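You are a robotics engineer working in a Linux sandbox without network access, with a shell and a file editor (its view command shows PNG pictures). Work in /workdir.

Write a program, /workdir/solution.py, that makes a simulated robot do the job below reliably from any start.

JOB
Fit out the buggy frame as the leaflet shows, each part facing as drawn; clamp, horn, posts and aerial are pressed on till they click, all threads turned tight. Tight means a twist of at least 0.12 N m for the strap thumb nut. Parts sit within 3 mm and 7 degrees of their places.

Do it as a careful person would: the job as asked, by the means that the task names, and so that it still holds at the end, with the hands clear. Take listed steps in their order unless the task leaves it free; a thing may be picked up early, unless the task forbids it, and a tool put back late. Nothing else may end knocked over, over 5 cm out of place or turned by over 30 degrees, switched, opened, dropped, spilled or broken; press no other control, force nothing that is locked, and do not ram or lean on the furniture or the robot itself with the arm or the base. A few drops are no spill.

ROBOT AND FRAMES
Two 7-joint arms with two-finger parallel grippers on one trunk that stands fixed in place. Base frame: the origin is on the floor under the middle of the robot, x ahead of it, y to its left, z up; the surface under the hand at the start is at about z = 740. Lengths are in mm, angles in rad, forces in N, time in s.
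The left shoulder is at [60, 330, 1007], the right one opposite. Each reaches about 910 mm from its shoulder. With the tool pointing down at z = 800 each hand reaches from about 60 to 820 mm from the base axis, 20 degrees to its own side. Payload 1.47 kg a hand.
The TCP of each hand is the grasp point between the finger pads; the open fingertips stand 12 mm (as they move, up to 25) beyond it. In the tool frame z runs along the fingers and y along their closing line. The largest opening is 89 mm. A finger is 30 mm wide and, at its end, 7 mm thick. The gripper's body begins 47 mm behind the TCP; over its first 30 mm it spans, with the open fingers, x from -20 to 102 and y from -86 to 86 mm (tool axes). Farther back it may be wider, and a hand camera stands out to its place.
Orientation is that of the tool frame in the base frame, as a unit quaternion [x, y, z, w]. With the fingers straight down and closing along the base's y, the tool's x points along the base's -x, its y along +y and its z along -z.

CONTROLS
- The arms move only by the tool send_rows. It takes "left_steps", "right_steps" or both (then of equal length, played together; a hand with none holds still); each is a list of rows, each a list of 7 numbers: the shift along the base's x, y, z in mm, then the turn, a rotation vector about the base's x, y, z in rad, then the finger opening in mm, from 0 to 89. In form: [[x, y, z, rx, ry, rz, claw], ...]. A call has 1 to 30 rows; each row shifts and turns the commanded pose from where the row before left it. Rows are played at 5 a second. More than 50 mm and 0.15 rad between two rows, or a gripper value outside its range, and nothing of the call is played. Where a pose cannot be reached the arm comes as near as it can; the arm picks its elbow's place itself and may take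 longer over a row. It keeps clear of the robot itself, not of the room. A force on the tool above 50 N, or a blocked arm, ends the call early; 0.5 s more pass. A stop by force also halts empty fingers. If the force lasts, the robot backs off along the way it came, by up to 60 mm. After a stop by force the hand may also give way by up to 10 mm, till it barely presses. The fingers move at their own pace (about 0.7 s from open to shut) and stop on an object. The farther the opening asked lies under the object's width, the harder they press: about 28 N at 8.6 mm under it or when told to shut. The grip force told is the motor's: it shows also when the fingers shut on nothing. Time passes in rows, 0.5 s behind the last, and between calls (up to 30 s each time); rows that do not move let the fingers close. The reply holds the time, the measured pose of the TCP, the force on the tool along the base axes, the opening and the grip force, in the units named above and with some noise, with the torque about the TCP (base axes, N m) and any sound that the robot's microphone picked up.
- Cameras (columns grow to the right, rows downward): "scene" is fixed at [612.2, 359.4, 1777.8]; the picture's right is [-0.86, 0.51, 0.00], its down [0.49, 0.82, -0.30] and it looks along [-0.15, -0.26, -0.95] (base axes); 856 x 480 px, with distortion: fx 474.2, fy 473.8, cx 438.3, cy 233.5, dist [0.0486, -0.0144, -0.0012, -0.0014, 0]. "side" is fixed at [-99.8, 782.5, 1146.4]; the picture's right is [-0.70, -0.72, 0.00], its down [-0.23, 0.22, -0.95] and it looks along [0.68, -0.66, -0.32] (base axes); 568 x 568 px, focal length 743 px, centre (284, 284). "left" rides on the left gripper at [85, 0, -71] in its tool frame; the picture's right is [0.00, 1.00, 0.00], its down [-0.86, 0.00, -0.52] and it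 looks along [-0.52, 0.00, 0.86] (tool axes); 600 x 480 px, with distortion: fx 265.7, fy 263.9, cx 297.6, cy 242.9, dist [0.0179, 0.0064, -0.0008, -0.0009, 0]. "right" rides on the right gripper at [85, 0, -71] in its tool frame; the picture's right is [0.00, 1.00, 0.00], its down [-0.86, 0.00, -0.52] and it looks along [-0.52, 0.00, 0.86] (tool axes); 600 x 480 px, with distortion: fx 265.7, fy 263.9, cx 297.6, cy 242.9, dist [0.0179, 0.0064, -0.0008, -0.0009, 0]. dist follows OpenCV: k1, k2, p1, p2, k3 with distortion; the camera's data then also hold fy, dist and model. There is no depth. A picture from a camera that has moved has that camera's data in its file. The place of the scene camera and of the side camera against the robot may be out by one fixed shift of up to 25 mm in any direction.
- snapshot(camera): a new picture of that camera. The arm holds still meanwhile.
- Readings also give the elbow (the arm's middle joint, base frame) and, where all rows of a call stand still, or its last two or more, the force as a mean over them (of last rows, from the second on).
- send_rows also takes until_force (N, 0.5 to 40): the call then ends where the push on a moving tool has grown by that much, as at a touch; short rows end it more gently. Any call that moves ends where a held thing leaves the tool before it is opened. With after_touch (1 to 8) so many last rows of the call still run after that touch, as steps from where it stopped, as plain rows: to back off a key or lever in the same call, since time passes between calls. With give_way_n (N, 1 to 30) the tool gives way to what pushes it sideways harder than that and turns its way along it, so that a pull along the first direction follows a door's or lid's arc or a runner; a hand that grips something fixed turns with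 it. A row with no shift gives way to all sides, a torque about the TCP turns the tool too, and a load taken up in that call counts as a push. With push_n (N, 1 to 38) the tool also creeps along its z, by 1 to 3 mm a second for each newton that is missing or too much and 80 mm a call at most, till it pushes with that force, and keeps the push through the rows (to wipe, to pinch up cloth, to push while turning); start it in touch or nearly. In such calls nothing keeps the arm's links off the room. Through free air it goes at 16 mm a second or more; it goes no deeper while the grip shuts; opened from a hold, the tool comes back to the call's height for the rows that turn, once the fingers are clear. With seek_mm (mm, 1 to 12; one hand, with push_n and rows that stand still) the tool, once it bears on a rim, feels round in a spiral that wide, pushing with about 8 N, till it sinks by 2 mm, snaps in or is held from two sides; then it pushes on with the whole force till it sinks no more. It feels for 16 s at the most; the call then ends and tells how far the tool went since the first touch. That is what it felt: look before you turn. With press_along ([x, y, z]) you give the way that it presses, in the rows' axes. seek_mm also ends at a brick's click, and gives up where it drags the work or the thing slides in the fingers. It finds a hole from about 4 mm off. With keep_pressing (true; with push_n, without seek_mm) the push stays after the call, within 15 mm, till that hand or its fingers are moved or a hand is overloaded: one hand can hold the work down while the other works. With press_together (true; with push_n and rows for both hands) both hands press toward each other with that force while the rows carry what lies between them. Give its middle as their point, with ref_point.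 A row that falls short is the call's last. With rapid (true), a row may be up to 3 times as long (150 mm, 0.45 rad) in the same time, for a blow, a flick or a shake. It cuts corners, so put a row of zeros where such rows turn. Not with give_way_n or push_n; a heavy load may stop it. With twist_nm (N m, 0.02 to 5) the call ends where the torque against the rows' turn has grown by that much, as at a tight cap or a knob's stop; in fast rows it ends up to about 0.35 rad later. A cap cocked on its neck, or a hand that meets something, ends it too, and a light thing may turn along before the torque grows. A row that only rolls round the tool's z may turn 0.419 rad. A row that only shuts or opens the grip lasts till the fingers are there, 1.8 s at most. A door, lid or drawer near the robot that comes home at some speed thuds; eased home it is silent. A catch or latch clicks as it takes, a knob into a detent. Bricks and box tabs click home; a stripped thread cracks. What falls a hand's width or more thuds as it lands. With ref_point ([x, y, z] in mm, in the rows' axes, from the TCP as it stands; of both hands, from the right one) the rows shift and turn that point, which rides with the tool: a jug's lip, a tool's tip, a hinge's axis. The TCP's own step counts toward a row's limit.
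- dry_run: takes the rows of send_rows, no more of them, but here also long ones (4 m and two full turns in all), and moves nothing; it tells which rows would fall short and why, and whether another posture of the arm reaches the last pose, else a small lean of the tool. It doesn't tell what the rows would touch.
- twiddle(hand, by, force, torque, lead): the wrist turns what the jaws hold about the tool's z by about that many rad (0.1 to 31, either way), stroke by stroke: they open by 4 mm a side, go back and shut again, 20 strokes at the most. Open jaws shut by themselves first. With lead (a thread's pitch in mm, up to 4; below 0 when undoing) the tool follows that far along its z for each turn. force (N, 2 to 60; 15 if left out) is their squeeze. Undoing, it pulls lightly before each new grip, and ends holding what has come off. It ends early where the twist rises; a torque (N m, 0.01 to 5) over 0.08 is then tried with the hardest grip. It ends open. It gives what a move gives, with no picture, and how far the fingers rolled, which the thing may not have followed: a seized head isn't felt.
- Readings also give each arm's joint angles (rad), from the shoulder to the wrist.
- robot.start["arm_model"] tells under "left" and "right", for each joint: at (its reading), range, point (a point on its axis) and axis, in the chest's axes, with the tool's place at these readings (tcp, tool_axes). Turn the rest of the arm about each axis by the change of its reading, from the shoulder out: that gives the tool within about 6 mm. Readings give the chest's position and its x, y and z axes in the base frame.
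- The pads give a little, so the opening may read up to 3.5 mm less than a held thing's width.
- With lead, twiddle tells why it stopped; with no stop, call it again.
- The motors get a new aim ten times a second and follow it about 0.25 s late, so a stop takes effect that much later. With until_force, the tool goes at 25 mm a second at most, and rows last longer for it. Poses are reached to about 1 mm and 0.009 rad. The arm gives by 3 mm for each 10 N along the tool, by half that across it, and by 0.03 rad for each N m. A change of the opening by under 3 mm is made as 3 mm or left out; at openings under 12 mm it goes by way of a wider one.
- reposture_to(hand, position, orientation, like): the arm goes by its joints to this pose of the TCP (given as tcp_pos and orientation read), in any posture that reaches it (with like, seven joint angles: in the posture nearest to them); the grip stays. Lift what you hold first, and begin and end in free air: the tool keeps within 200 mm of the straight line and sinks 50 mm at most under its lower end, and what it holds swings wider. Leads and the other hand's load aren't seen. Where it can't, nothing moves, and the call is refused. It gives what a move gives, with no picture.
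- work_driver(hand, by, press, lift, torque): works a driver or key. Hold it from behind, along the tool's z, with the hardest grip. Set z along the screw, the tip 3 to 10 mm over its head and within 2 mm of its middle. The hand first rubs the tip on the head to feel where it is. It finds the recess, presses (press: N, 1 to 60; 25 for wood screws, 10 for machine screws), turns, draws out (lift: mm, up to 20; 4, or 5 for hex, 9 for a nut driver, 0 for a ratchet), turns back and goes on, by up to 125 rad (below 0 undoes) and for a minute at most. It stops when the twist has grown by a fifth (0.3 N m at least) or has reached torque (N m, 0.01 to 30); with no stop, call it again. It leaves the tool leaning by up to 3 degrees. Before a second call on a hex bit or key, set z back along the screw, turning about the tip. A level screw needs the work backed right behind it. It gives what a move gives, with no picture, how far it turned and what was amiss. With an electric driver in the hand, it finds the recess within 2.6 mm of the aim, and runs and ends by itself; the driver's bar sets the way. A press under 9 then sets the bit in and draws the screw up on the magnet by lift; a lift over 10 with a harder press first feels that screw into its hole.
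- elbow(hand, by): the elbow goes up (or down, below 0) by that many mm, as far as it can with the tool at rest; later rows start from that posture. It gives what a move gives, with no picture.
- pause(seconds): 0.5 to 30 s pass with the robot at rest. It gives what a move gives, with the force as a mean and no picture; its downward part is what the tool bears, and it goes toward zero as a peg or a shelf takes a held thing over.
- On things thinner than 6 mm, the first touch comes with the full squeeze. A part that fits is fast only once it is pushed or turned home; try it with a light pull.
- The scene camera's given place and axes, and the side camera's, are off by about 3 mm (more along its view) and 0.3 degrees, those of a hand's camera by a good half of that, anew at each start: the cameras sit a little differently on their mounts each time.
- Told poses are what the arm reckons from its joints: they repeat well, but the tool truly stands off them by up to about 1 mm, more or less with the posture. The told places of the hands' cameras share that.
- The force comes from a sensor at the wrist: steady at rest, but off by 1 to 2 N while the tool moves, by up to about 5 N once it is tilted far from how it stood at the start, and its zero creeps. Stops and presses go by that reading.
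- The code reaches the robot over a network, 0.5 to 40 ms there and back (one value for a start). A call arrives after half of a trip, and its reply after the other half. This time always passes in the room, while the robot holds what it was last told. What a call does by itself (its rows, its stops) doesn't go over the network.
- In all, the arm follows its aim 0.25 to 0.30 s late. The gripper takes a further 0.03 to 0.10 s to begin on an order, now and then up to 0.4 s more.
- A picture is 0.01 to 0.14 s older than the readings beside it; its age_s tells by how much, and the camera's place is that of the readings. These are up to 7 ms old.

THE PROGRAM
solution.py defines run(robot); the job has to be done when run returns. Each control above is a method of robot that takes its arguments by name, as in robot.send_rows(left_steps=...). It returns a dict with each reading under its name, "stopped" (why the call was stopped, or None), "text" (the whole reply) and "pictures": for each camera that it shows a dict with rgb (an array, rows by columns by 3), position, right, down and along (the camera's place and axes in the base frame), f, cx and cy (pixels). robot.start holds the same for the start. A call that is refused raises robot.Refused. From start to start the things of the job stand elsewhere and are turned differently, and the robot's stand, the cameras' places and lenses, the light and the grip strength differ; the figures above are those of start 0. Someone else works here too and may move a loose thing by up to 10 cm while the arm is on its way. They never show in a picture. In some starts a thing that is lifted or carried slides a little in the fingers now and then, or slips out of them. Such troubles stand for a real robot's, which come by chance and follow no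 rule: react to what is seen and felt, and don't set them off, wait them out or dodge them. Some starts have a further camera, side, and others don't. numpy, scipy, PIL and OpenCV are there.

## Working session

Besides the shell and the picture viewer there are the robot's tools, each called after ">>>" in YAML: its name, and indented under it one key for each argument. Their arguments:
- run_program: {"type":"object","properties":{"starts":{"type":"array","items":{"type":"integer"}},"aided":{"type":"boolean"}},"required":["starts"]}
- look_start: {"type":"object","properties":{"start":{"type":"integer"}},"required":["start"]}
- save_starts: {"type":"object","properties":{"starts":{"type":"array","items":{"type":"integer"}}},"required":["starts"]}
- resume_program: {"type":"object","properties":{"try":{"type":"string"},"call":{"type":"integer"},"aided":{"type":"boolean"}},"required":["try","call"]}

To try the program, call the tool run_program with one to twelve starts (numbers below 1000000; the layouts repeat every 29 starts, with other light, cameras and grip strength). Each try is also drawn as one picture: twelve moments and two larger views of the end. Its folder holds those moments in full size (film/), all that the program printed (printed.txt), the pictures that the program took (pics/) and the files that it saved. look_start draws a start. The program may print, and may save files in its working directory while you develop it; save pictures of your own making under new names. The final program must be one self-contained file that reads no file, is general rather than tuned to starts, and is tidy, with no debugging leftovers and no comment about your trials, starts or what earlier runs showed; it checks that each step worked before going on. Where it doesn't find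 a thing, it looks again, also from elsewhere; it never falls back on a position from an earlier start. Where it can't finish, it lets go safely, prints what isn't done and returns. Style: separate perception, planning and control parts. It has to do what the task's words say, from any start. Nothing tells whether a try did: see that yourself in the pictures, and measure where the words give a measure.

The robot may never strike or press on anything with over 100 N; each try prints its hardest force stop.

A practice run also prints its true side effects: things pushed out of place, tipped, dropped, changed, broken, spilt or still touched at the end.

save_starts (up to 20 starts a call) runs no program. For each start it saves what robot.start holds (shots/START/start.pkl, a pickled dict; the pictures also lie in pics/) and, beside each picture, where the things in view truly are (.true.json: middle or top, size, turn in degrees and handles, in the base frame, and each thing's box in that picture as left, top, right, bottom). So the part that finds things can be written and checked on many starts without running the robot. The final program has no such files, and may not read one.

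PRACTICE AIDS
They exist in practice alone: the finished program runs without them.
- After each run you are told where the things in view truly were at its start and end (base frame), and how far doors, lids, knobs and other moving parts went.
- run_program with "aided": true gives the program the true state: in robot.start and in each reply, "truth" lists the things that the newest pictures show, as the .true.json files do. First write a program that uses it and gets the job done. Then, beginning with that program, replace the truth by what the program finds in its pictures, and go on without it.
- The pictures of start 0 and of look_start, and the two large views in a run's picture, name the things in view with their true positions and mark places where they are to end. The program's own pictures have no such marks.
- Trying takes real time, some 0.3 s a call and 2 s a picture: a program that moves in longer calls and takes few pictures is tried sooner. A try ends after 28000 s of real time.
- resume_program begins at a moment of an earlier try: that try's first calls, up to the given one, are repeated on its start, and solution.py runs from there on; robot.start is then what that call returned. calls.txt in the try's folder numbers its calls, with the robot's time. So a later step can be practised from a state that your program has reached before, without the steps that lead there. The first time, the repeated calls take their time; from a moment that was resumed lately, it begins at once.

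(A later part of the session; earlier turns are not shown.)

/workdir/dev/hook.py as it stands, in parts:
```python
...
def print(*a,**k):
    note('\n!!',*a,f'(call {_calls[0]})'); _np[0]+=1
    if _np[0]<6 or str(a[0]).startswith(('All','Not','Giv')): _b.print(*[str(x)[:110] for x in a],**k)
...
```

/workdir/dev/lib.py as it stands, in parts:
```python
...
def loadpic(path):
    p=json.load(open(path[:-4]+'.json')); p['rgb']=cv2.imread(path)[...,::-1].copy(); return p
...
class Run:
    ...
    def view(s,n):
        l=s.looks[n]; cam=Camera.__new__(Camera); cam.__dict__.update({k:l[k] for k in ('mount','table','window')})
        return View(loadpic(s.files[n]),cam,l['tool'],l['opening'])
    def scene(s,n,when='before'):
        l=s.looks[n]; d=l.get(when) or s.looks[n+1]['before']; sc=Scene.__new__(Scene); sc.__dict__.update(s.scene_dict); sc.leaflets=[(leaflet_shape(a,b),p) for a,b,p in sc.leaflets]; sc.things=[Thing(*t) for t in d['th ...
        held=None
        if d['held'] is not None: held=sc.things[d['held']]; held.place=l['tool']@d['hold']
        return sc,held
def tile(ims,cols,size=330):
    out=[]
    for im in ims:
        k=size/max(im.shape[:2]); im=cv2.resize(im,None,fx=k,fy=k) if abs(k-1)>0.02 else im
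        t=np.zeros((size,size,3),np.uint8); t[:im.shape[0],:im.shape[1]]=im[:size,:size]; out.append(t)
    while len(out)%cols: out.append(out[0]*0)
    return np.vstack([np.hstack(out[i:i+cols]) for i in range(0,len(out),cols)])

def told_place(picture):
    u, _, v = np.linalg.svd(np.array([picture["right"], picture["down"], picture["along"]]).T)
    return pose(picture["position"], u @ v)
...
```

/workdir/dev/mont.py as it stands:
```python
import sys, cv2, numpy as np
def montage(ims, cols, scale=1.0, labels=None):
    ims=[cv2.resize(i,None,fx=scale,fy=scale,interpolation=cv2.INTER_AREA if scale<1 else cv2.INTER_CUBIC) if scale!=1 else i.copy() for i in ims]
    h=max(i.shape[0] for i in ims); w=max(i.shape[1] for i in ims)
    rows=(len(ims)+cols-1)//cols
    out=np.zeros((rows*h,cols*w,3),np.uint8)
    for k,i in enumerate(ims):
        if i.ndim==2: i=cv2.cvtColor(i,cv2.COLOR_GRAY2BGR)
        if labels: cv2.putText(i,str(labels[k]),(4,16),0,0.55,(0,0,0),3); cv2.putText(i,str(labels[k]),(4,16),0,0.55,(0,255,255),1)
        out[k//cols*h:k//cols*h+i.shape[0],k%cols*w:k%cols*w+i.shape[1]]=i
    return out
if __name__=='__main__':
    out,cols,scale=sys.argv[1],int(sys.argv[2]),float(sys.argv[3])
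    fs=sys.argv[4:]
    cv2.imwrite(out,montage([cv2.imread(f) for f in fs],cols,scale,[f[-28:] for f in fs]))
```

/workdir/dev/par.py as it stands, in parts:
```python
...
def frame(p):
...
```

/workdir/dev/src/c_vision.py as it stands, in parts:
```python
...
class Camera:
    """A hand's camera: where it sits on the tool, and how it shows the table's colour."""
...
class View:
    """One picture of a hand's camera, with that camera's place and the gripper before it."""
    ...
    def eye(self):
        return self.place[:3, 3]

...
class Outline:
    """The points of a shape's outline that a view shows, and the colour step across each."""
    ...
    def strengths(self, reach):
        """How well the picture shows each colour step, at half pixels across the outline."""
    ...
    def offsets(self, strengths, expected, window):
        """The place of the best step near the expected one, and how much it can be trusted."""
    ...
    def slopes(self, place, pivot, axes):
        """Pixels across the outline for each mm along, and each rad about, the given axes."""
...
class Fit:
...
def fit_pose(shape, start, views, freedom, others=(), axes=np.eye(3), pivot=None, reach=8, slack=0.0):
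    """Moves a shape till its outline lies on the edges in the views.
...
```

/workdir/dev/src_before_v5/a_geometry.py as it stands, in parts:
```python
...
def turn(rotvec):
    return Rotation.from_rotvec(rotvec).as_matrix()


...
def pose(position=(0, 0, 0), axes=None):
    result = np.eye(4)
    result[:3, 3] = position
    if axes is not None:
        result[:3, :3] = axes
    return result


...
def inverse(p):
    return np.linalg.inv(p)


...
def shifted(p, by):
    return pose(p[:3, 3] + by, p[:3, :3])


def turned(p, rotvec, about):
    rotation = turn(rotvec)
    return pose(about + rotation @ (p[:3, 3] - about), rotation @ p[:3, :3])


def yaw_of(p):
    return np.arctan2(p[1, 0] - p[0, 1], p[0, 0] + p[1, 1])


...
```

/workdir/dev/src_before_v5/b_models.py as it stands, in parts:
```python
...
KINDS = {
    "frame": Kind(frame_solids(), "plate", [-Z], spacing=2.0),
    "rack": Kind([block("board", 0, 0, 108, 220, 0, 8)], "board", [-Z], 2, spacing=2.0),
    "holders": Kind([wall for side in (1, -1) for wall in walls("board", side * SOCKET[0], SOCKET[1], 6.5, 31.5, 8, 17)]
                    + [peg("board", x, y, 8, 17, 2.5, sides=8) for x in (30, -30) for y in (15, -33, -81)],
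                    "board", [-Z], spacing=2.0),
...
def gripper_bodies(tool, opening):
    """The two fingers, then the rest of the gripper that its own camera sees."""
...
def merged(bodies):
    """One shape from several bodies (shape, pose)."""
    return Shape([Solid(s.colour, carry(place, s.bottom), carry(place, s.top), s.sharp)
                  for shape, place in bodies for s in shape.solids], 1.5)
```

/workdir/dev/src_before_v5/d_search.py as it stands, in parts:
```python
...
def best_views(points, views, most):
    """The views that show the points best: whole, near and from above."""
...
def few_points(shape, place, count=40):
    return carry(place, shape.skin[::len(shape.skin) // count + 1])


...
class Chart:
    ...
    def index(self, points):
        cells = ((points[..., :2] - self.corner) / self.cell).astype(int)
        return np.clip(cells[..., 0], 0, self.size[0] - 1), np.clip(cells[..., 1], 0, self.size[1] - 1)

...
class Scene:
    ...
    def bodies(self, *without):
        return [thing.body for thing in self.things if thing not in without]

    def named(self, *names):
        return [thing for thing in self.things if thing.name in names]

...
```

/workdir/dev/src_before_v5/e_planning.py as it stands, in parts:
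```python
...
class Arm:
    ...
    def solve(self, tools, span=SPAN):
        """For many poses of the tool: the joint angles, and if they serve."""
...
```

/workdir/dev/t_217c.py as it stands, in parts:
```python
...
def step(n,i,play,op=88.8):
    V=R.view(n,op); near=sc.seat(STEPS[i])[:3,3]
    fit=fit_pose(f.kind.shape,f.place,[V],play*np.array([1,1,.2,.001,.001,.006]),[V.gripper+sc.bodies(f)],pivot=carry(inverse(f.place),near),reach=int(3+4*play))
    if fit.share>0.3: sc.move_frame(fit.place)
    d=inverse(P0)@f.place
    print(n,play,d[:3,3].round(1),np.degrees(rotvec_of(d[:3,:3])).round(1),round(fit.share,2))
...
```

```bash
cd /workdir/dev; cat > t_cal.py <<'E'
from lib import *
import multiprocessing as mp
def one(name):
    try:
        D=Run(name); L=D.looks
        if len(L)<60 or len(D.files)<len(L) or L[0]['before']['things']: return None
        sc,_=D.scene(12); F=sc.named('frame')[0].place; FR=KINDS['frame'].shape; out=[]
        for side in ('left','right'):
            z=[]
            for l in L:
                a,b=[next((t[1] for t in l[w]['things'] if t[0]=='frame'),None) if w in l else None for w in ('before','after')]
                if l['side']==side and a is not None and b is not None and np.abs(a-b).max()>1e-6: z.append(b[2,3]-740)
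            m=[l['mount'] for l in L if l['side']==side][-1]
            cam=Camera(); vs=[View(loadpic(D.files[i]),cam,L[i]['tool'],L[i]['opening']) for i in range(12) if L[i]['side']==side]
            fingers=merged(gripper_bodies(np.eye(4),np.mean([v.opening for v in vs])))
            still=[copy.copy(v) for v in vs]
            for v in still: v.place=cam.mount
            fit=fit_pose(fingers,np.eye(4),still,(2.5,2.5,2.5,.003,.003,.003),pivot=cam.mount[:3,3],reach=14)
            m1=inverse(fit.place)@cam.mount
            for v in still: v.place=m1
            fit2=fit_pose(fingers,np.eye(4),still,(2.5,2.5,2.5,.003,.003,.003),pivot=m1[:3,3],reach=6)
            told=inverse(vs[0].tool)@told_place(loadpic(D.files[[l['side'] for l in L].index(side)]))
            zs=[]
            for v in vs: v.place=v.tool@m1
            for v in best_views(few_points(FR,F),vs,4):
                f=Fit(F)
                for _ in range(2): f=fit_pose(FR,f.place,[v],(3,3,3,.003,.003,.02),[v.gripper])
                zs.append(round(f.place[2,3]-740,1))
            out.append(f'{name[4:]} {side[0]} close {np.median(z) if z else 0:5.1f} n{len(z):3d} share {fit.share:.2f} {fit2.share:.2f} again {(inverse(fit2.place)@m1)[:3,3].round(1)-m1[:3,3].round(1)} vs told {(inverse(told)@m1)[:3,3].round(1)} f {vs[0].focal[0]:.0f} survey {np.array(zs)}')
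        return '\n'.join(out)
    except Exception as e: return None
names=[d.split('/')[-2] for d in sorted(glob.glob('/workdir/runs/0[4-6]*/looks.pkl'))]
with mp.Pool(4) as p:
    for r in p.imap(one,names):
        if r: print(r)
E
nproc; python3 t_cal.py
```

```text
2
start211 l close   0.0 n  0 share 0.53 0.53 again [0. 0. 0.] vs told [-1.8 -2.3 -0.8] f 266 survey [ 1.6 -2.4 -1.1]
start211 r close   0.0 n  0 share 0.74 0.74 again [ 0.  -0.1  0. ] vs told [-0.8  1.6 -1.3] f 266 survey [-0.2 -1.2 -0.1  0.4]
start223 l close   0.4 n 31 share 0.62 0.62 again [ 0.  -0.1  0. ] vs told [ 1.4 -0.4  2.3] f 266 survey [ 0.   1.1 -1.8 -0.4]
start223 r close   0.0 n 34 share 0.81 0.81 again [-0.1 -0.1 -0.1] vs told [-0.   0.1  0.9] f 266 survey [ 0.2 -0.4 -0.5 -2.1]
start225 l close   0.3 n 21 share 0.59 0.59 again [ 0.   0.  -0.1] vs told [ 1.4 -0.6  1.7] f 266 survey [ 0.1  1.9 -0.6]
start225 r close   0.9 n 48 share 0.82 0.82 again [-0.1  0.   0. ] vs told [-1.   0.1 -4.1] f 266 survey [0.1 0.3 1.5 1.6]
start226 l close  -0.4 n 43 share 0.65 0.65 again [0. 0. 0.] vs told [ 3.  -2.2  1.8] f 266 survey [ 0.1 -0.6 -1.7 -2.9]
start226 r close  -0.3 n 18 share 0.80 0.80 again [0. 0. 0.] vs told [ 0.1 -0.9 -2.3] f 266 survey [-1.8 -0.7 -2.3 -3.7]
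start229 l close   0.2 n 36 share 0.65 0.65 again [ 0.  -0.1  0. ] vs told [ 1.2  0.2 -1.5] f 266 survey [-0.1  0.3  0.7  0.1]
start229 r close   0.3 n 25 share 0.85 0.85 again [ 0.1 -0.1  0. ] vs told [1.7 1.  1.1] f 266 survey [-0.9  0.   0.4  1.3]
start231 l close  -0.0 n 39 share 0.64 0.64 again [ 0.  -0.1  0. ] vs told [ 0.2 -1.8  5. ] f 266 survey [-0.7  0.6  0.1 -1.1]
start231 r close  -0.0 n 35 share 0.82 0.82 again [0. 0. 0.] vs told [ 0.8  0.6 -2.8] f 266 survey [-0.  -0.4  0.6 -0.1]
start232 l close   0.2 n 32 share 0.62 0.62 again [0. 0. 0.] vs told [-2.9  1.2 -1.4] f 266 survey [-0.4  0.7 -0.9 -0.8]
start232 r close   0.7 n 26 share 0.83 0.83 again [0. 0. 0.] vs told [ 1.   0.1 -1.6] f 266 survey [0.9 0.6 0.2]
start211 l close   0.6 n 17 share 0.53 0.53 again [0. 0. 0.] vs told [-2.  -2.1 -0.9] f 266 survey [ 2.5 -2.4 -0.3]
start211 r close  -0.0 n 60 share 0.75 0.75 again [ 0.  -0.1  0. ] vs told [ 0.1  1.3 -1.4] f 266 survey [-0.2 -0.9 -0.2 -0.6]
start217 l close   0.1 n 37 share 0.64 0.64 again [ 0.  -0.1  0. ] vs told [-1.1 -3.2 -1. ] f 266 survey [-0.4  0.4  1.4  0.9]
start217 r close   0.1 n 31 share 0.80 0.80 again [-0.1  0.  -0.1] vs told [ 0.7  2.3 -0. ] f 266 survey [-0.5 -0.3  0.5  1.2]
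start224 l close   0.6 n 26 share 0.60 0.60 again [ 0.  -0.1 -0.1] vs told [ 1.4 -1.5  0.3] f 266 survey [ 0.3  1.1  0.9 -1.3]
start224 r close   0.3 n 47 share 0.77 0.77 again [ 0.  -0.1  0. ] vs told [ 1.2  1.9 -0.3] f 266 survey [ 1.  -0.  -1.1  0.1]
start227 l close   0.4 n 28 share 0.55 0.55 again [ 0.  -0.1  0. ] vs told [-2.2  1.1  2.6] f 266 survey [ 0.7  0.6 -1.1  0.5]
start227 r close   1.8 n 44 share 0.68 0.68 again [ 0.   0.  -0.1] vs told [ 2.   1.3 -0.3] f 266 survey [2.6 2.6 1.  1.9]
start228 l close  -0.1 n 32 share 0.63 0.63 again [-0.1 -0.1  0. ] vs told [-1.4 -3.6  3.8] f 266 survey [ 0.1  0.6 -0.1  1.2]
start228 r close   0.2 n 25 share 0.77 0.77 again [0. 0. 0.] vs told [0.7 2.1 3. ] f 266 survey [-0.4 -0.6 -0.5 -1.1]
start230 l close   0.5 n 20 share 0.58 0.58 again [ 0.  -0.1  0.1] vs told [-0.9 -0.3  1.6] f 266 survey [ 0.6 -0.  -0.2]
start230 r close   0.3 n 54 share 0.83 0.83 again [0.  0.  0.1] vs told [-1.4  0.5 -0.3] f 266 survey [-0.4  0.   0.3  0.9]
start237 l close  -0.9 n 38 share 0.58 0.58 again [ 0.  -0.1 -0.1] vs told [-1.  -3.4  6. ] f 266 survey [-2.5 -0.7 -2.3 -2.9]
start237 r close  -0.1 n  9 share 0.79 0.79 again [-0.1  0.  -0.1] vs told [-0.6 -0.3  1.6] f 266 survey [-0.5 -0.3 -1.7 -1.7]
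start243 l close   0.8 n 87 share 0.52 0.52 again [0. 0. 0.] vs told [ 1.2 -1.5  2.7] f 266 survey [-0.6  2.8  0.1]
start243 r close  -0.2 n 11 share 0.77 0.77 again [-0.1  0.  -0.1] vs told [-0.5 -2.6  0.3] f 266 survey [-0.3 -0.3 -0.2  0.4]
start249 l close   0.3 n 23 share 0.57 0.57 again [ 0.  -0.1 -0.1] vs told [ 1.5 -0.2  2.1] f 266 survey [ 0.7  1.2 -0.3]
start249 r close   0.2 n 19 share 0.82 0.82 again [0. 0. 0.] vs told [-2.  -0.4 -3.1] f 266 survey [ 0.   0.  -0.7 -0.4]
start252 l close   0.1 n 44 share 0.62 0.62 again [ 0.   0.  -0.1] vs told [ 3.6 -1.   0.4] f 266 survey [-0.5  0.4 -0.2 -1.5]
start252 r close  -2.1 n 14 share 0.81 0.81 again [ 0.  -0.1  0. ] vs told [ 1.3 -2.  -1.5] f 266 survey [-2.9 -1.9 -2.6 -5. ]
start254 l close   0.4 n 23 share 0.59 0.59 again [ 0.  -0.1  0. ] vs told [-0.6 -1.4  1.8] f 266 survey [ 0.2 -2.1 -0.1]
start254 r close  -0.4 n 34 share 0.83 0.83 again [ 0.  -0.1  0. ] vs told [-0.6  2.3  2.9] f 266 survey [-0.4 -1.7 -0.7 -1.4]
```

```bash
cd /workdir/dev; cat > t_cal2.py <<'E'
from lib import *
def joint(views,mount,frames,shared,use_fingers=True,prior=(2.5,2.5,2.5,.004,.004,.004),slack=(.4,.4,.4,.001,.001,.001),bodies=None):
    """frames: pose for each view; unknown: mount(6), shared frame(6), per-view(6)"""
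    FR=KINDS['frame'].shape; n=len(views); m0=mount; frames=list(frames)
    free=np.r_[prior,shared,np.tile(slack,n)]; moved=np.zeros(len(free))
    for reach,window in ((4,2.),(4,1.5),(3,1.2),(3,1.),(3,1.)):
        O=[];J=[];W=[]
        for i,v in enumerate(views):
            v.place=v.tool@mount
            for k,(sh,pl,ot) in enumerate(((FR,frames[i],v.gripper+(bodies[i] if bodies else [])),(merged(gripper_bodies(np.eye(4),v.opening)),v.tool,()))):
                if k and not use_fingers: continue
                o=Outline(v,sh,pl,ot)
                if not len(o.local): continue
                j=np.zeros((len(o.local),len(free))); j[:,:6]=-o.slopes(pl,v.eye,v.tool[:3,:3])
                if not k: j[:,6:12]=j[:,12+6*i:18+6*i]=o.slopes(pl,pl[:3,3],np.eye(3))
                O.append((o,o.strengths(reach))); J.append(j); W.append(np.full(len(j),(4/(1+len(j)/150))*(1 if not k else 1/n)))
        jac=np.vstack(J); step=np.zeros(len(free))
        for _ in range(5):
            off,tr=(np.hstack(a) for a in zip(*[o.offsets(s,j@step,window) for (o,s),j in zip(O,J)]))
            w=np.hstack(W)*tr/(1+((off-jac@step)/(.5*window))**2)**2
            N=jac.T@(jac*w[:,None])+np.diag(free**-2.); step=np.linalg.solve(N,jac.T@(w*off)-moved/free**2)
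        moved+=step; mount=shifted(turned(mount,step[3:6],mount[:3,3]),step[:3])
        for i in range(n): s=step[6:12]+step[12+6*i:18+6*i]; frames[i]=shifted(turned(frames[i],s[3:],frames[i][:3,3]),s[:3])
    return mount,moved,np.sqrt(np.diag(np.linalg.inv(N)))
if __name__=='__main__':
  for name,side in (('062_start252','right'),('059_start227','right'),('062_start237','left'),('062_start252','left'),('062_start254','right')):
    D=Run(name); L=D.looks; m=[l['mount'] for l in L if l['side']==side][-1]; vs=[];Fs=[];B=[]
    for i,l in enumerate(L):
        a,b=[next((t[1] for t in l[w]['things'] if t[0]=='frame'),None) if w in l else None for w in ('before','after')]
        if l['side']==side and a is not None and b is not None and np.abs(a-b).max()>1e-6:
            sc,_=D.scene(i,'after'); vs.append(D.view(i)); Fs.append(pose((*b[:2,3],740.3),turn(yaw_of(b)*Z))); B.append(sc.bodies(sc.named('frame')[0]))
    k=np.linspace(0,len(vs)-1,12).astype(int); vs,Fs,B=[[x[i] for i in k] for x in (vs,Fs,B)]
    _,mv,sd=joint(vs,m,Fs,(1e-3,1e-3,.3,.001,.001,1e-6),False,prior=(2,2,2,.006,.006,.006),slack=(.7,.7,.3,.001,.001,.005),bodies=B)
    print(name,side,'close  ',mv[:3].round(1),(mv[3:6]*1e3).round(1),'sd',sd[:3].round(1),(sd[3:6]*1e3).round(1))
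    sc,_=D.scene(12); F=sc.named('frame')[0].place; F=pose((*F[:2,3],740.3),turn(yaw_of(F)*Z))
    vs=[D.view(i) for i in range(12) if L[i]['side']==side]
    for uf in (False,True):
        _,mv,sd=joint(vs,m,[F]*6,(3,3,.3,.001,.001,.02),uf)
        print('    survey fingers',uf,mv[:3].round(1),(mv[3:6]*1e3).round(1),'sd',sd[:3].round(1),(sd[3:6]*1e3).round(1))
    for i in [i for i,l in enumerate(L) if l['side']==side and i>12][::9][:5]:
        v=D.view(i); sc,_=D.scene(i); f=fit_pose(merged(gripper_bodies(np.eye(4),v.opening)),v.tool,[v],(2,2,2,1e-6,1e-6,1e-6),[sc.bodies()],axes=v.tool[:3,:3],reach=6)
        print('       fingers at',v.opening,round(f.share,2),(inverse(v.tool)@f.place)[:3,3].round(1),end='')
    print()
E
python3 t_cal2.py
```

```text
062_start252 right close   [ 0.5 -0.2 -1.8] [-1.5 -3.3 -0. ] sd [0.3 0.3 0.3] [1.2 1.1 1.4]
    survey fingers False [ 1.7  1.  -2.2] [-2.1 -2.1  7. ] sd [0.6 0.5 0.5] [1.  1.4 1.3]
    survey fingers True [ 0.1  0.7 -0.8] [-3.  -0.4  7.3] sd [0.1 0.1 0.2] [0.6 0.7 1. ]
       fingers at 20.0 0.68 [-1.  -0.   1.1]       fingers at 30.0 0.48 [-0.8  0.   1.2]       fingers at 32.1 0.87 [-1.3 -0.   1.8]
059_start227 right close   [-0.  -0.1  1.4] [-0.3 -1.2 -0.2] sd [0.3 0.3 0.3] [0.8 1.  1.1]
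    survey fingers False [0.3 0.6 2. ] [ 0.7 -1.   0.8] sd [0.5 0.5 0.5] [0.9 1.2 1.3]
    survey fingers True [-0.1 -0.  -0. ] [ 0.2  1.2 -0.3] sd [0.1 0.1 0.1] [0.6 0.6 0.9]
       fingers at 19.9 0.63 [-0.7 -0.1  0.7]       fingers at 42.1 0.74 [ 0.1 -0.  -0.3]       fingers at 14.0 0.3 [-0.9  0.   0.8]       fingers at 41.3 0.86 [-1.5 -0.1  2. ]       fingers at 88.9 0.88 [-0.2 -0.   0.4]
062_start237 left close   [ 0.2  0.1 -1.2] [ 0.4 -1.3 -0.1] sd [0.2 0.2 0.3] [0.9 0.9 1.3]
    survey fingers False [ 1.  -0.5 -1.1] [-1.9 -2.1 -2.1] sd [0.7 0.6 0.5] [1.  1.7 1.5]
    survey fingers True [ 0.1 -0.4  0.1] [-1.8 -1.8 -2.3] sd [0.1 0.1 0.1] [0.6 0.8 0.9]
       fingers at 88.7 0.12 [-0.3  0.2  0.3]       fingers at 31.9 0.78 [-1.3 -0.   1.6]       fingers at 35.9 0.41 [-0.9  0.1  1.1]       fingers at 35.1 0.47 [-0.3  0.  -1.6]       fingers at 88.3 0.74 [ 0.1 -0.1 -0.1]
062_start252 left close   [-0.1  0.2 -0.2] [1.5 0.8 0.1] sd [0.2 0.3 0.3] [0.8 0.7 1.3]
    survey fingers False [ 1.3 -0.2 -0.1] [-0.3 -0.6 -0.9] sd [0.6 0.6 0.5] [0.9 1.7 1.5]
    survey fingers True [-0.1 -0.1 -0.2] [-0.3  2.  -0.7] sd [0.1 0.1 0.1] [0.6 0.8 0.9]
       fingers at 65.9 0.82 [-0.  0.  0.]       fingers at 36.0 0.86 [-1.3 -0.1  1.6]       fingers at 36.0 0.83 [-1.4 -0.1  1.8]       fingers at 35.1 0.86 [-0.5 -0.   0.4]       fingers at 57.5 0.57 [ 0.1 -0.  -0.3]
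062_start254 right close   [ 0.   0.3 -0.6] [1.8 0.1 0.3] sd [0.2 0.3 0.3] [0.7 0.8 1.3]
    survey fingers False [ 0.3  0.  -0.7] [-1.4 -2.   0.6] sd [0.5 0.5 0.5] [1.  1.3 1.1]
    survey fingers True [ 0.2 -0.1  0.2] [-1.1 -2.7 -0.3] sd [0.1 0.1 0.1] [0.6 0.7 0.8]
       fingers at 40.0 0.4 [-0.   0.3  0. ]       fingers at 32.0 0.62 [ 0.7  0.  -1.2]       fingers at 14.0 0.81 [-1.4 -0.   1.8]       fingers at 88.9 0.83 [0. 0. 0.]       fingers at 60.1 0.7 [ 0.1 -0.  -0.1]
```

```bash
cd /workdir; sed -n '1,/<<state0/p' runs/062_start237/log.txt | cut -c1-420; echo ------; sed -n '1,/<<state0/p' runs/062_start249/log.txt | cut -c1-420
```

```text
#0 #1 #2 #3 #4 #5 #6 #7 #8 #9 #10 #11 missing ['servo']
<<stateS call 30 clock 55.5 real 111 cpu 32>>
#12 #13 #14 #15 #16     review: clamp has moved
#17 #18 #19 #20 #21 #22 #23 
!! servo: the servo is not found (call 80)
#24 #25 #26 #27 #28 #29     review: nut has moved
#30 #31 #32 #33 #34 #35 
!! servo: the servo is not found (call 127)
#36 #37 #38 #39 #40 #41 #42 #43 #44 #45 #46 #47 
!! servo: the servo is not found (call 174)
#48 #49 #50 #51 #52 #53 #54 #55 #56 #57 #58 #59 hunted servo [ 358. -273.  762.] 0.43
#60 #61 studied True 0.47 TRUE [0.  0.  0.4] tilt 0/0 yaw -166.0/-166
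#62 lying 0.52 0.1 0.7 -0.0 | 0.0 -0.0 1.2; TRUE [-0.1 -0.6  0.4] tilt 0/0 yaw -166.0/-164
== servo: right w20.0 last True square True cost -0.2 t=349.4 [0, 0] grip 19.9 False
weight 0.6 #63 held 0.49 -1.1 0.0 -0.0 | -0.0 0.0 -0.1; TRUE [0.8 0.4 0.1] tilt 1/0 yaw -164.0/-164
#64 frame 0.35 -0.6 -1.1 0.0 | 0.1 0.0 -0.0; held 0.50 0.6 -0.0 -0.0 | 0.2 1.6 -0.2; TRUE [-0.4  0.2  0.3] tilt 1/2 yaw -90.0/-90
#65 frame 0.33 0.2 -0.4 0.0 | 0.0 0.0 0.0; held 0.58 0.2 -0.0 -0.0 | 0.2 0.5 0.1; TRUE [ 0.4  0.  -0.4] tilt 2/1 yaw -90.0/-90
over [-0.2 -0.2] down [0.3 0.6 0.9]
#66 frame 0.42 -0.2 -0.3 -0.2 | 0.1 0.0 -0.1; seated 0.58 0.4 -0.6 -0.0 | 0.0 0.0 2.0; TRUE [-0.2  1.2  0.7] tilt 0/0 yaw -90.0/-88
<<state0 call 243 clock 370.4 real 370 cpu 66>>
------
#0 #1 #2 #3 #4 #5 #6 #7 #8 #9 #10 #11 missing []
<<stateS call 28 clock 45.0 real 106 cpu 33>>
#12 lying 0.75 -1.3 -0.3 -0.1 | 0.0 -0.0 1.0; TRUE [0.9 0.1 0.5] tilt 0/0 yaw 4.0/4
== servo: right w20.0 last True square True cost 0.2 t=78.1 [0, 0] missed by [ 0.4  0.2 34.9]

!! servo: the fingers missed the servo (call 35)
hunted servo [ 712. -451.  762.] 0.0
#13 #14 studied True 0.49 TRUE [ 0.8 -0.   0.5] tilt 0/0 yaw 4.0/4
#15 #16 #17 #18 #19 hunted servo [ 714. -451.  762.] 0.55
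#20 #21 studied True 0.49 TRUE [ 0.7 -0.1  0.4] tilt 0/0 yaw 4.0/4
#22 #23 #24 #25 #26 #27 #28 #29 #30 #31 #32 lying 0.73 1.0 -0.0 -0.0 | 0.0 0.0 -0.9; TRUE [-0.4 -0.1  0.4] tilt 0/0 yaw 4.0/3
== servo: right w20.0 last True square True cost 1.7 t=163.7 [0, 0] missed by [-0.6  0.4 31.9]

!! servo: the fingers missed the servo (call 107)
hunted servo [ 713. -451.  762.] 0.0
#33 #34 studied True 0.56 TRUE [ 0.7 -0.2  0.5] tilt 0/0 yaw 4.0/4
#35 lying 0.75 -0.4 -0.1 -0.1 | 0.0 -0.0 0.4; TRUE [ 1.1 -0.2  0.6] tilt 0/0 yaw 4.0/4
== servo: right w20.0 last True square True cost 3.2 t=177.9 [0, 0] missed by [-0.1 -1.  23. ]

!! servo: the fingers missed the servo (call 119)
#36 #37 #38 #39 #40 #41 #42 #43 #44 #45 #46 #47 #48 #49 #50 
!! servo: the servo is not found (call 169)
#51 #52 #53 #54 #55 #56 #57 #58 #59 #60 #61 #62 #63 #64 #65 
!! servo: the servo is not found (call 225)
#66 #67 #68 #69 #70 hunted servo [ 714. -452.  762.] 0.77
#71 #72 studied True 0.58 TRUE [-0.2 -0.3  0.3] tilt 0/0 yaw 4.0/4
#73 lying 0.62 -0.3 -1.1 -0.1 | -0.0 -0.0 -1.1; TRUE [0.1 0.8 0.4] tilt 0/0 yaw 4.0/3
== servo: right w40.0 last True square True cost 3.7 t=340.8 [0, 0] grip 40.0 False
weight 0.6 #74 held 0.51 -0.2 -0.4 0.0 | -0.1 0.9 -0.3; TRUE [-0.3  1.3  0.4] tilt 0/1 yaw 3.0/4
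#75 frame 0.46 0.5 -1.1 0.0 | 0.1 -0.1 0.1; held 0.53 0.2 -0.0 0.0 | -0.1 0.1 0.1; TRUE [ 1.  -0.9  0. ] tilt 1/0 yaw -90.0/-90
#76 frame 0.47 -0.1 0.3 -0.0 | 0.0 -0.0 0.0; held 0.42 0.5 -0.0 0.0 | 0.2 2.1 0.2; TRUE [ 0.3 -0.5  0.2] tilt 1/2 yaw -90.0/-91
#77 frame 0.48 0.0 -0.1 -0.0 | -0.0 -0.0 -0.1; held 0.41 -0.0 0.1 0.0 | 0.0 -0.0 0.0; TRUE [ 0.5 -0.6  0.2] tilt 3/0 yaw -90.0/-90
over [ 0.  -0.1] down [0.1 0.2 0.5]
#78 frame 0.50 -0.5 -0.2 0.4 | 0.1 -0.0 -0.0; seated 0.57 -0.6 -0.1 0.0 | 0.0 0.0 2.2; TRUE [ 0.6 -0.1 -0.1] tilt 0/0 yaw -90.0/-88
<<state0 call 274 clock 363.6 real 372 cpu 64>>
```

```bash
cd /workdir; sed -n '/<<state4/,/<<state5/p' runs/062_start237/log.txt | cut -c1-330; echo ------; sed -n '/<<state4/,/<<state5/p' runs/062_start254/log.txt | cut -c1-330
```

```text
<<state4 call 373 clock 522.9 real 511 cpu 76>>
#98 #99 studied 0.72 0.2 1.0 -0.1 | 0.0 -0.0 0.3; TRUE [ 0.6 -0.6  0.5] tilt 90/90 yaw -1.0/80
#100 lying 0.75 0.2 -0.8 -0.0 | 0.0 0.0 -0.8; TRUE [0.4 0.3 0.6] tilt 90/90 yaw -1.0/79
== horn: right w31.8 last False square True cost 106.3 t=553.8 [0, 0] grip 31.9 False
weight 0.2 #101 held 0.37 0.3 -0.2 0.0 | -0.3 -1.1 0.5; TRUE [ 0.4 -0.  -0. ] tilt 90/89 yaw -2.0/79
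#102 held 0.66 -0.8 -0.2 0.0 | 0.2 2.1 0.1; TRUE [0.8 0.3 0.1] tilt 91/92 yaw -86.0/-0
put [-0.8  0.2 -0.2]
#103 #104 rests 0.73 [0.99 0.15 0.  ] TRUE [0.6 0.2 0.5] tilt 90/90 yaw -81.0/0
#105 lying 0.73 0.1 -0.1 -0.0 | 0.0 -0.0 0.3; TRUE [0.5 0.3 0.5] tilt 90/90 yaw -81.0/0
== horn: right w31.8 last False square True cost 11.0 t=592.6 [0, 67] grip 31.9 False
weight -0.2 #106 held 0.73 -1.2 0.3 0.0 | -0.1 1.3 -0.1; TRUE [-1.3 -0.7  1.1] tilt 90/89 yaw -81.0/0
#107 held 0.94 -1.9 0.1 2.3 | -0.5 -0.9 0.4; TRUE [-1.6  1.4  3.5] tilt 24/24 yaw 150.0/149

!! horn: the horn moved in the fingers (call 419)
still 31.9 #108 held 0.95 -0.1 0.0 0.0 | -0.1 0.4 0.1; TRUE [-2.6 -0.6  2.8] tilt 91/90 yaw -86.0/-1
put [ 0.6  0.4 -1.7]
#109 #110 rests 0.74 [0.99 0.15 0.  ] TRUE [ 0.1 -0.3  0.5] tilt 90/90 yaw -81.0/-0
#111 lying 0.68 -0.0 0.1 -0.0 | 0.0 -0.0 1.0; TRUE [ 0.1 -0.3  0.5] tilt 90/90 yaw -81.0/1
== horn: right w31.8 last False square True cost 11.4 t=639.2 [0, 67] grip 31.9 False
weight 0.2 #112 held 0.52 -0.7 0.3 0.0 | 0.2 0.2 -0.4; TRUE [-1.3 -0.2  0.1] tilt 90/90 yaw -80.0/1
#113 held 0.89 -1.4 0.0 2.0 | -0.8 0.2 0.8; TRUE [-1.   1.2  2.8] tilt 23/23 yaw 150.0/149
put [-0.2 -0.6 -1.3]
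#114 #115 rests 0.71 [-0.    0.4   0.92] TRUE [-0.3 -0.3  0.3] tilt 23/24 yaw 146.0/146
#116 lying 0.60 0.4 0.6 0.0 | -0.0 -0.0 -2.9; TRUE [-0.6 -0.9  0.3] tilt 23/24 yaw 146.0/143
== horn: left w13.9 last True square True cost 3.8 t=684.5 [24, 0] grip 14.4 False
weight -0.2 #117 held 0.85 0.2 -0.5 0.0 | -0.0 6.4 -0.2; TRUE [-0.7 -2.2 -0.8] tilt 21/17 yaw 145.0/143
#118 frame 0.53 2.4 0.1 -0.2 | 0.0 0.0 0.7; held 0.16 0.1 0.5 -0.0 | 0.0 -7.2 0.2; TRUE [ 2.1 -1.1 -1. ] tilt 5/0 yaw -82.0/-90
#119 frame 0.51 0.1 0.2 -0.0 | 0.0 0.0 0.1; held 0.15 0.2 0.5 -0.0 | 0.0 -7.0 0.2; TRUE [ 1.3 -0.7 -0.8] tilt 5/1 yaw -82.0/-89
over [ 0.2 -0.2] down [ 0.7 -0.3  8. ]
#120 frame 0.52 0.1 -0.2 -0.2 | 0.0 0.0 -0.1; held 0.46 -1.9 -1.6 -0.0 | -0.1 2.2 -1.7; TRUE [-0.1  1.   2. ] tilt 5/2 yaw -82.0/-88
#121 frame 0.48 -0.1 0.2 -0.0 | 0.0 -0.0 -0.0; held 0.29 -1.4 2.1 0.2 | 0.0 -5.2 1.8; TRUE [-0.   0.7  1.5] tilt 6/0 yaw -83.0/-89
over [ 0.  -0.2] down [ 0.6 -0.2  5.5]
over [-1.4  0.1] down [-1.1  0.1  5.3]
over [ 0.9 -0.2] down [ 0.6 -0.2  5.5]
over [-0.6 -0.9] down [-0.8 -1.5  1.5]
(4N -0.3) (8N -0.5) (11N -0.8) press [ 0.3 -0.1 -0.8] [-2.3, -0.2, 11.1] False
#122 frame 0.55 -0.0 0.0 0.1 | 0.1 0.0 0.1; seated 0.59 -3.0 -1.8 4.6 | -0.2 -0.2 12.3; TRUE [ 2.6 -0.5 -2.3] tilt 0/0 yaw -76.0/-77
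#123 seated 0.70 0.4 -0.5 0.0 | -0.0 -0.0 12.6; TRUE [-0.9 -1.   2.3] tilt 0/0 yaw -76.0/-77
#124 frame 0.60 -0.1 0.5 -0.1 | -0.1 -0.0 -0.0; TRUE [-0.9 -1.   2.3] tilt 0/0 yaw -76.0/-77

!! horn: the horn is not home (call 509)
#125 #126 studied 0.76 -0.3 -0.1 1.7 | 1.7 3.6 1.0; TRUE [-0.5 -0.9  0.6] tilt 0/4 yaw -76.0/-76
#127 lying 0.72 -0.2 -0.8 0.0 | -0.0 -0.0 -0.4; TRUE [-0.3 -0.1  0.6] tilt 0/4 yaw -76.0/-76
== horn: right w13.9 last True square True cost 3.3 t=766.1 [4, 0] grip 14.1 False
weight -0.1 #128 held 0.78 -0.3 -0.2 -0.0 | -0.1 -1.3 0.4; TRUE [0.3 0.5 0.3] tilt 0/5 yaw -77.0/-77
#129 frame 0.34 -1.2 -1.1 0.5 | -0.0 -0.0 -0.2; held 0.58 0.1 0.1 0.0 | 0.1 1.2 -0.1; TRUE [ 0.8 -0.1  0.5] tilt 5/1 yaw -89.0/-89
#130 frame 0.26 -0.1 -0.2 0.0 | -0.0 0.0 0.1; held 0.44 0.2 0.0 -0.0 | 0.0 0.4 -0.0; TRUE [0.8 0.1 0.6] tilt 4/0 yaw -89.0/-89
over [0.3 0.5] down [-0.   0.4  1.8]
(4N -0.1) (8N -0.4) (12N -0.4) press [ 0.4 -0.1 -0.4] [-2.6, -1.5, 12.5] False
#131 frame 0.44 0.0 -0.2 0.2 | -0.0 -0.0 0.0; seated 0.72 0.7 0.6 0.0 | 0.0 -0.0 0.8; TRUE [-0.2  0.7  1. ] tilt 0/0 yaw -89.0/-89
on crown [0.2 0.3 2.8]
(4N 0.0) (8N -0.1) (12N -0.2) (16N -0.3) (20N -0.4) (24N -0.5) (27N -0.6) (30N -1.7 click) (33N -1.7 click) press [-0.1  0.4 -1.7] [-5.8, -2.1, 33.3] True
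#132 frame 0.64 1.2 0.7 0.3 | -0.1 -0.0 0.1; TRUE [-0.7  0.5  1.4] tilt 0/0 yaw -89.0/-89
<<state5 call 564 clock 812.1 real 806 cpu 114>>
------
<<state4 call 221 clock 309.2 real 345 cpu 47>>
#55 lying 0.78 1.3 -0.9 -0.0 | 0.0 0.0 1.1; TRUE [1.3 2.6 1.5] tilt 90/90 yaw 5.0/-88
== horn: right w31.8 last False square True cost 13.3 t=321.6 [60, 7] grip 32.5 False
weight 0.6 #56 held 0.66 -3.8 0.3 2.3 | -0.4 0.5 0.2; TRUE [0.6 3.1 6. ] tilt 90/91 yaw -3.0/-88

!! horn: the horn moved in the fingers (call 232)
still 32.5 #57 frame 0.76 -1.1 -0.2 -0.7 | 0.0 0.0 0.2; held 0.52 -0.4 0.4 -0.0 | -0.3 -0.6 0.0; TRUE [ 2.7 -6.1  1.6] tilt 6/1 yaw -78.0/-90
#58 frame 0.67 -0.2 0.1 -0.0 | 0.0 0.0 0.1; held 0.72 0.8 -0.0 0.0 | -0.2 -3.2 0.3; TRUE [ 2.1 -5.2  1.4] tilt 6/3 yaw -79.0/-90
#59 frame 0.66 0.3 -0.0 -0.0 | 0.0 -0.0 0.0; held 0.79 -0.2 -0.1 0.0 | 0.0 0.5 0.1; TRUE [ 2.2 -4.7  1.3] tilt 6/0 yaw -78.0/-90
over [-0.2  0.1] down [ 0.1 -0.3  5.3]
over [ 0.3 -1.1] down [ 0.7 -1.5  5.4]
over [-0.4  1.3] down [0.4 1.4 5.3]
over [-1.  -0.4] down [-0.5 -0.3  5.7]
over [ 0.7 -0.5] down [ 1.3 -0.1  5.6]
over [-1.2  0.3] down [-0.8  0.3  5.4]
over [0.1 1.3] rubs 5.1 down [0.9 1.3 5.1]
over [-0.9 -1.8] down [-0.9 -1.5  5.6]
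over [ 1.2 -1.6] rubs 5.0 down [ 1.8 -1.8  5. ]
over [-1.5  1.6] down [-1.3  1.1  5.4]
over [1.2 1.3] rubs 4.8 down [1.8 1.3 4.7]
over [-0.5  2.1] down [-0.1  3.4  1.3]
(6N -0.4) (12N -1.2) press [ 0.2 -0.4 -1.2] [-2.2, 1.1, 11.6] False
#60 frame 0.70 -0.4 -0.1 -0.4 | 0.0 0.0 -0.1; seated 0.82 0.5 -1.5 -0.0 | 0.0 -0.0 10.3; TRUE [ 1.4 -0.5  1.6] tilt 0/0 yaw -75.0/-79
unwound [ 0.22 -0.15  0.02  2.05 -0.    1.24  1.65] 
#61 seated 0.75 1.5 -1.5 1.1 | -1.8 -1.5 12.8; TRUE [ 0.5 -0.3  0.6] tilt 0/2 yaw -75.0/-77
#62 frame 0.00 -0.0 0.0 -0.0 | 0.0 -0.0 -0.0; TRUE [ 0.5 -0.3  0.6] tilt 0/2 yaw -75.0/-77

!! horn: the horn is not home (call 306)
#63 #64 studied 0.76 0.8 0.0 0.0 | -0.0 0.0 1.3; TRUE [-0.3 -0.3  0.6] tilt 0/2 yaw -75.0/-76
#65 lying 0.65 -0.5 -0.1 0.0 | 0.0 0.0 -0.5; TRUE [ 0.2 -0.2  0.6] tilt 0/2 yaw -75.0/-76
== horn: left w13.9 last True square True cost 2.7 t=429.0 [2, 0] grip 14.0 False
weight 0.1 #66 held 0.70 -0.7 -0.1 0.0 | -0.1 2.3 -0.8; TRUE [-1.   0.2 -0.1] tilt 0/2 yaw -74.0/-75
#67 frame 0.60 1.9 0.2 0.5 | 0.0 0.0 -0.1; held 0.70 0.0 -0.0 0.0 | -0.1 -0.2 0.1; TRUE [-0.8 -0.6 -0.2] tilt 2/0 yaw -89.0/-90
#68 frame 0.63 -0.3 0.5 -0.0 | 0.0 0.0 0.0; held 0.55 0.0 -0.0 -0.0 | 0.1 -0.2 0.1; TRUE [-0.2  0.4  0.6] tilt 2/1 yaw -89.0/-90
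over [ 0.1 -0.2] down [ 0.3 -0.2  1.7]
(4N -0.1) (8N -0.2) (11N -0.3) press [ 0.2 -0.4 -0.3] [-0.7, 0.9, 10.9] False
#69 frame 0.65 0.1 -0.3 0.3 | 0.1 0.0 -0.0; seated 0.75 -0.1 0.9 -0.0 | -0.0 0.0 -6.2; TRUE [ 0.1 -0.4  0.2] tilt 0/0 yaw -94.0/-96
#70 seated 0.78 -0.1 0.8 0.0 | -0.0 0.0 -4.8; TRUE [ 0.1 -0.2  0.2] tilt 0/0 yaw -94.0/-95
#71 frame 0.69 -0.0 0.2 0.3 | -0.0 -0.0 0.1; TRUE [ 0.1 -0.2  0.2] tilt 0/0 yaw -94.0/-95

!! horn: the horn is not home (call 341)
#72 #73 studied 0.77 0.2 -0.1 -0.0 | -0.0 0.0 0.7; TRUE [-0.1 -0.1  0.2] tilt 0/0 yaw -94.0/-94
#74 lying 0.64 -1.9 -1.5 -0.0 | 0.0 -0.0 1.3; TRUE [1.8 1.3 0.2] tilt 0/0 yaw -94.0/-93
== horn: right w13.9 last True square True cost 2.1 t=488.9 [0, 0] grip 14.0 False
weight 0.0 #75 held 0.85 -0.2 0.7 -0.0 | 0.3 2.5 2.0; TRUE [1.3 0.2 0.2] tilt 1/3 yaw -97.0/-95
#76 frame 0.49 -0.9 -1.0 -0.7 | 0.0 0.0 0.2; held 0.76 0.1 0.1 0.0 | -0.0 -0.5 -0.3; TRUE [ 1.4  0.7 -0.5] tilt 3/1 yaw -92.0/-90
#77 frame 0.43 0.0 -0.1 -0.0 | 0.0 -0.0 -0.0; held 0.24 0.1 -0.8 0.0 | -0.3 -0.2 -1.7; TRUE [ 2.   0.4 -0.5] tilt 3/0 yaw -92.0/-89
over [-0.1 -0.2] down [-0.3  0.3  2.3]
(6N -0.2) (11N -0.5) press [ 0.4  0.2 -0.5] [-3.0, 0.3, 11.2] False
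#78 frame 0.51 -0.3 -0.1 -0.7 | -0.1 0.0 -0.1; seated 0.72 -0.7 0.9 -0.0 | -0.0 0.0 -5.2; TRUE [1.9 0.8 0.9] tilt 0/0 yaw -93.0/-95
#79 seated 0.79 -0.3 0.3 -0.1 | -3.3 2.8 -3.7; TRUE [1.5 1.3 1. ] tilt 0/4 yaw -93.0/-93
on crown [-0.4 -0.7  2.3]
(6N -0.2) (11N -0.3) (16N -0.6) (21N -0.7) (24N -0.8) (27N -1.8 click) (33N -1.9 click) press [ 0.7  0.1 -1.9] [-4.3, -3.2, 32.6] True
#80 frame 0.51 0.5 -0.1 0.2 | 0.0 0.0 0.1; TRUE [0.6 2.8 1.8] tilt 0/0 yaw -93.0/-90
<<state5 call 395 clock 534.8 real 572 cpu 73>>
```

```bash
cd /workdir/dev; python3 - <<'E'
from lib import *
D=Run('062_start243'); print(D.looks[28]['truth'][:2])
ims=[cv2.imread(D.files[28])]
D=Run('062_start249'); ims+= [cv2.imread(D.files[n]) for n in (12,13,35)]
D=Run('062_start237'); ims+= [cv2.imread(D.files[n]) for n in (6,7,59,60,62)]
from mont import montage
cv2.imwrite('/workdir/out/m.png',montage(ims,3,0.85,['243 #28','249 #12','249 #13','249 #35','237 #6','237 #7','237 #59','237 #60','237 #62']))
E
ls -d /workdir/runs/*/pics | wc -l; for d in /workdir/runs/*; do [ -f $d/looks.pkl ] && [ -d $d/pics ] && echo -n "${d##*/}:$(ls $d/pics | wc -l) "; done
```

```text
[{'name': 'buggy motor', 'centre': [758.0, 211.0, 761.0], 'size': [63.0, 36.0, 36.0], 'yaw': -168.0, 'tilt': 10, 'foot_top_z': [737.0, 784.0]}, {'name': 'speed controller', 'centre': [666.0, -83.0, 755.0], 'size': [34.0, 32.0, 23.0], 'yaw': -90.0, 'tilt': 0, 'foot_top_z': [744.0, 767.0]}]
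56
050_start211:76 051_start211:122 052_start211:64 054_start227:104 055_start223:432 055_start225:394 055_start226:1442 055_start229:356 055_start231:474 055_start232:624 056_start232:114 057_start226:302 058_start226:92 059_start211:700 059_start217:404 059_start224:528 059_start227:512 059_start228:722 059_start230:704 062_start237:362 062_start243:438 062_start249:308 062_start252:230 062_start254:264 
```

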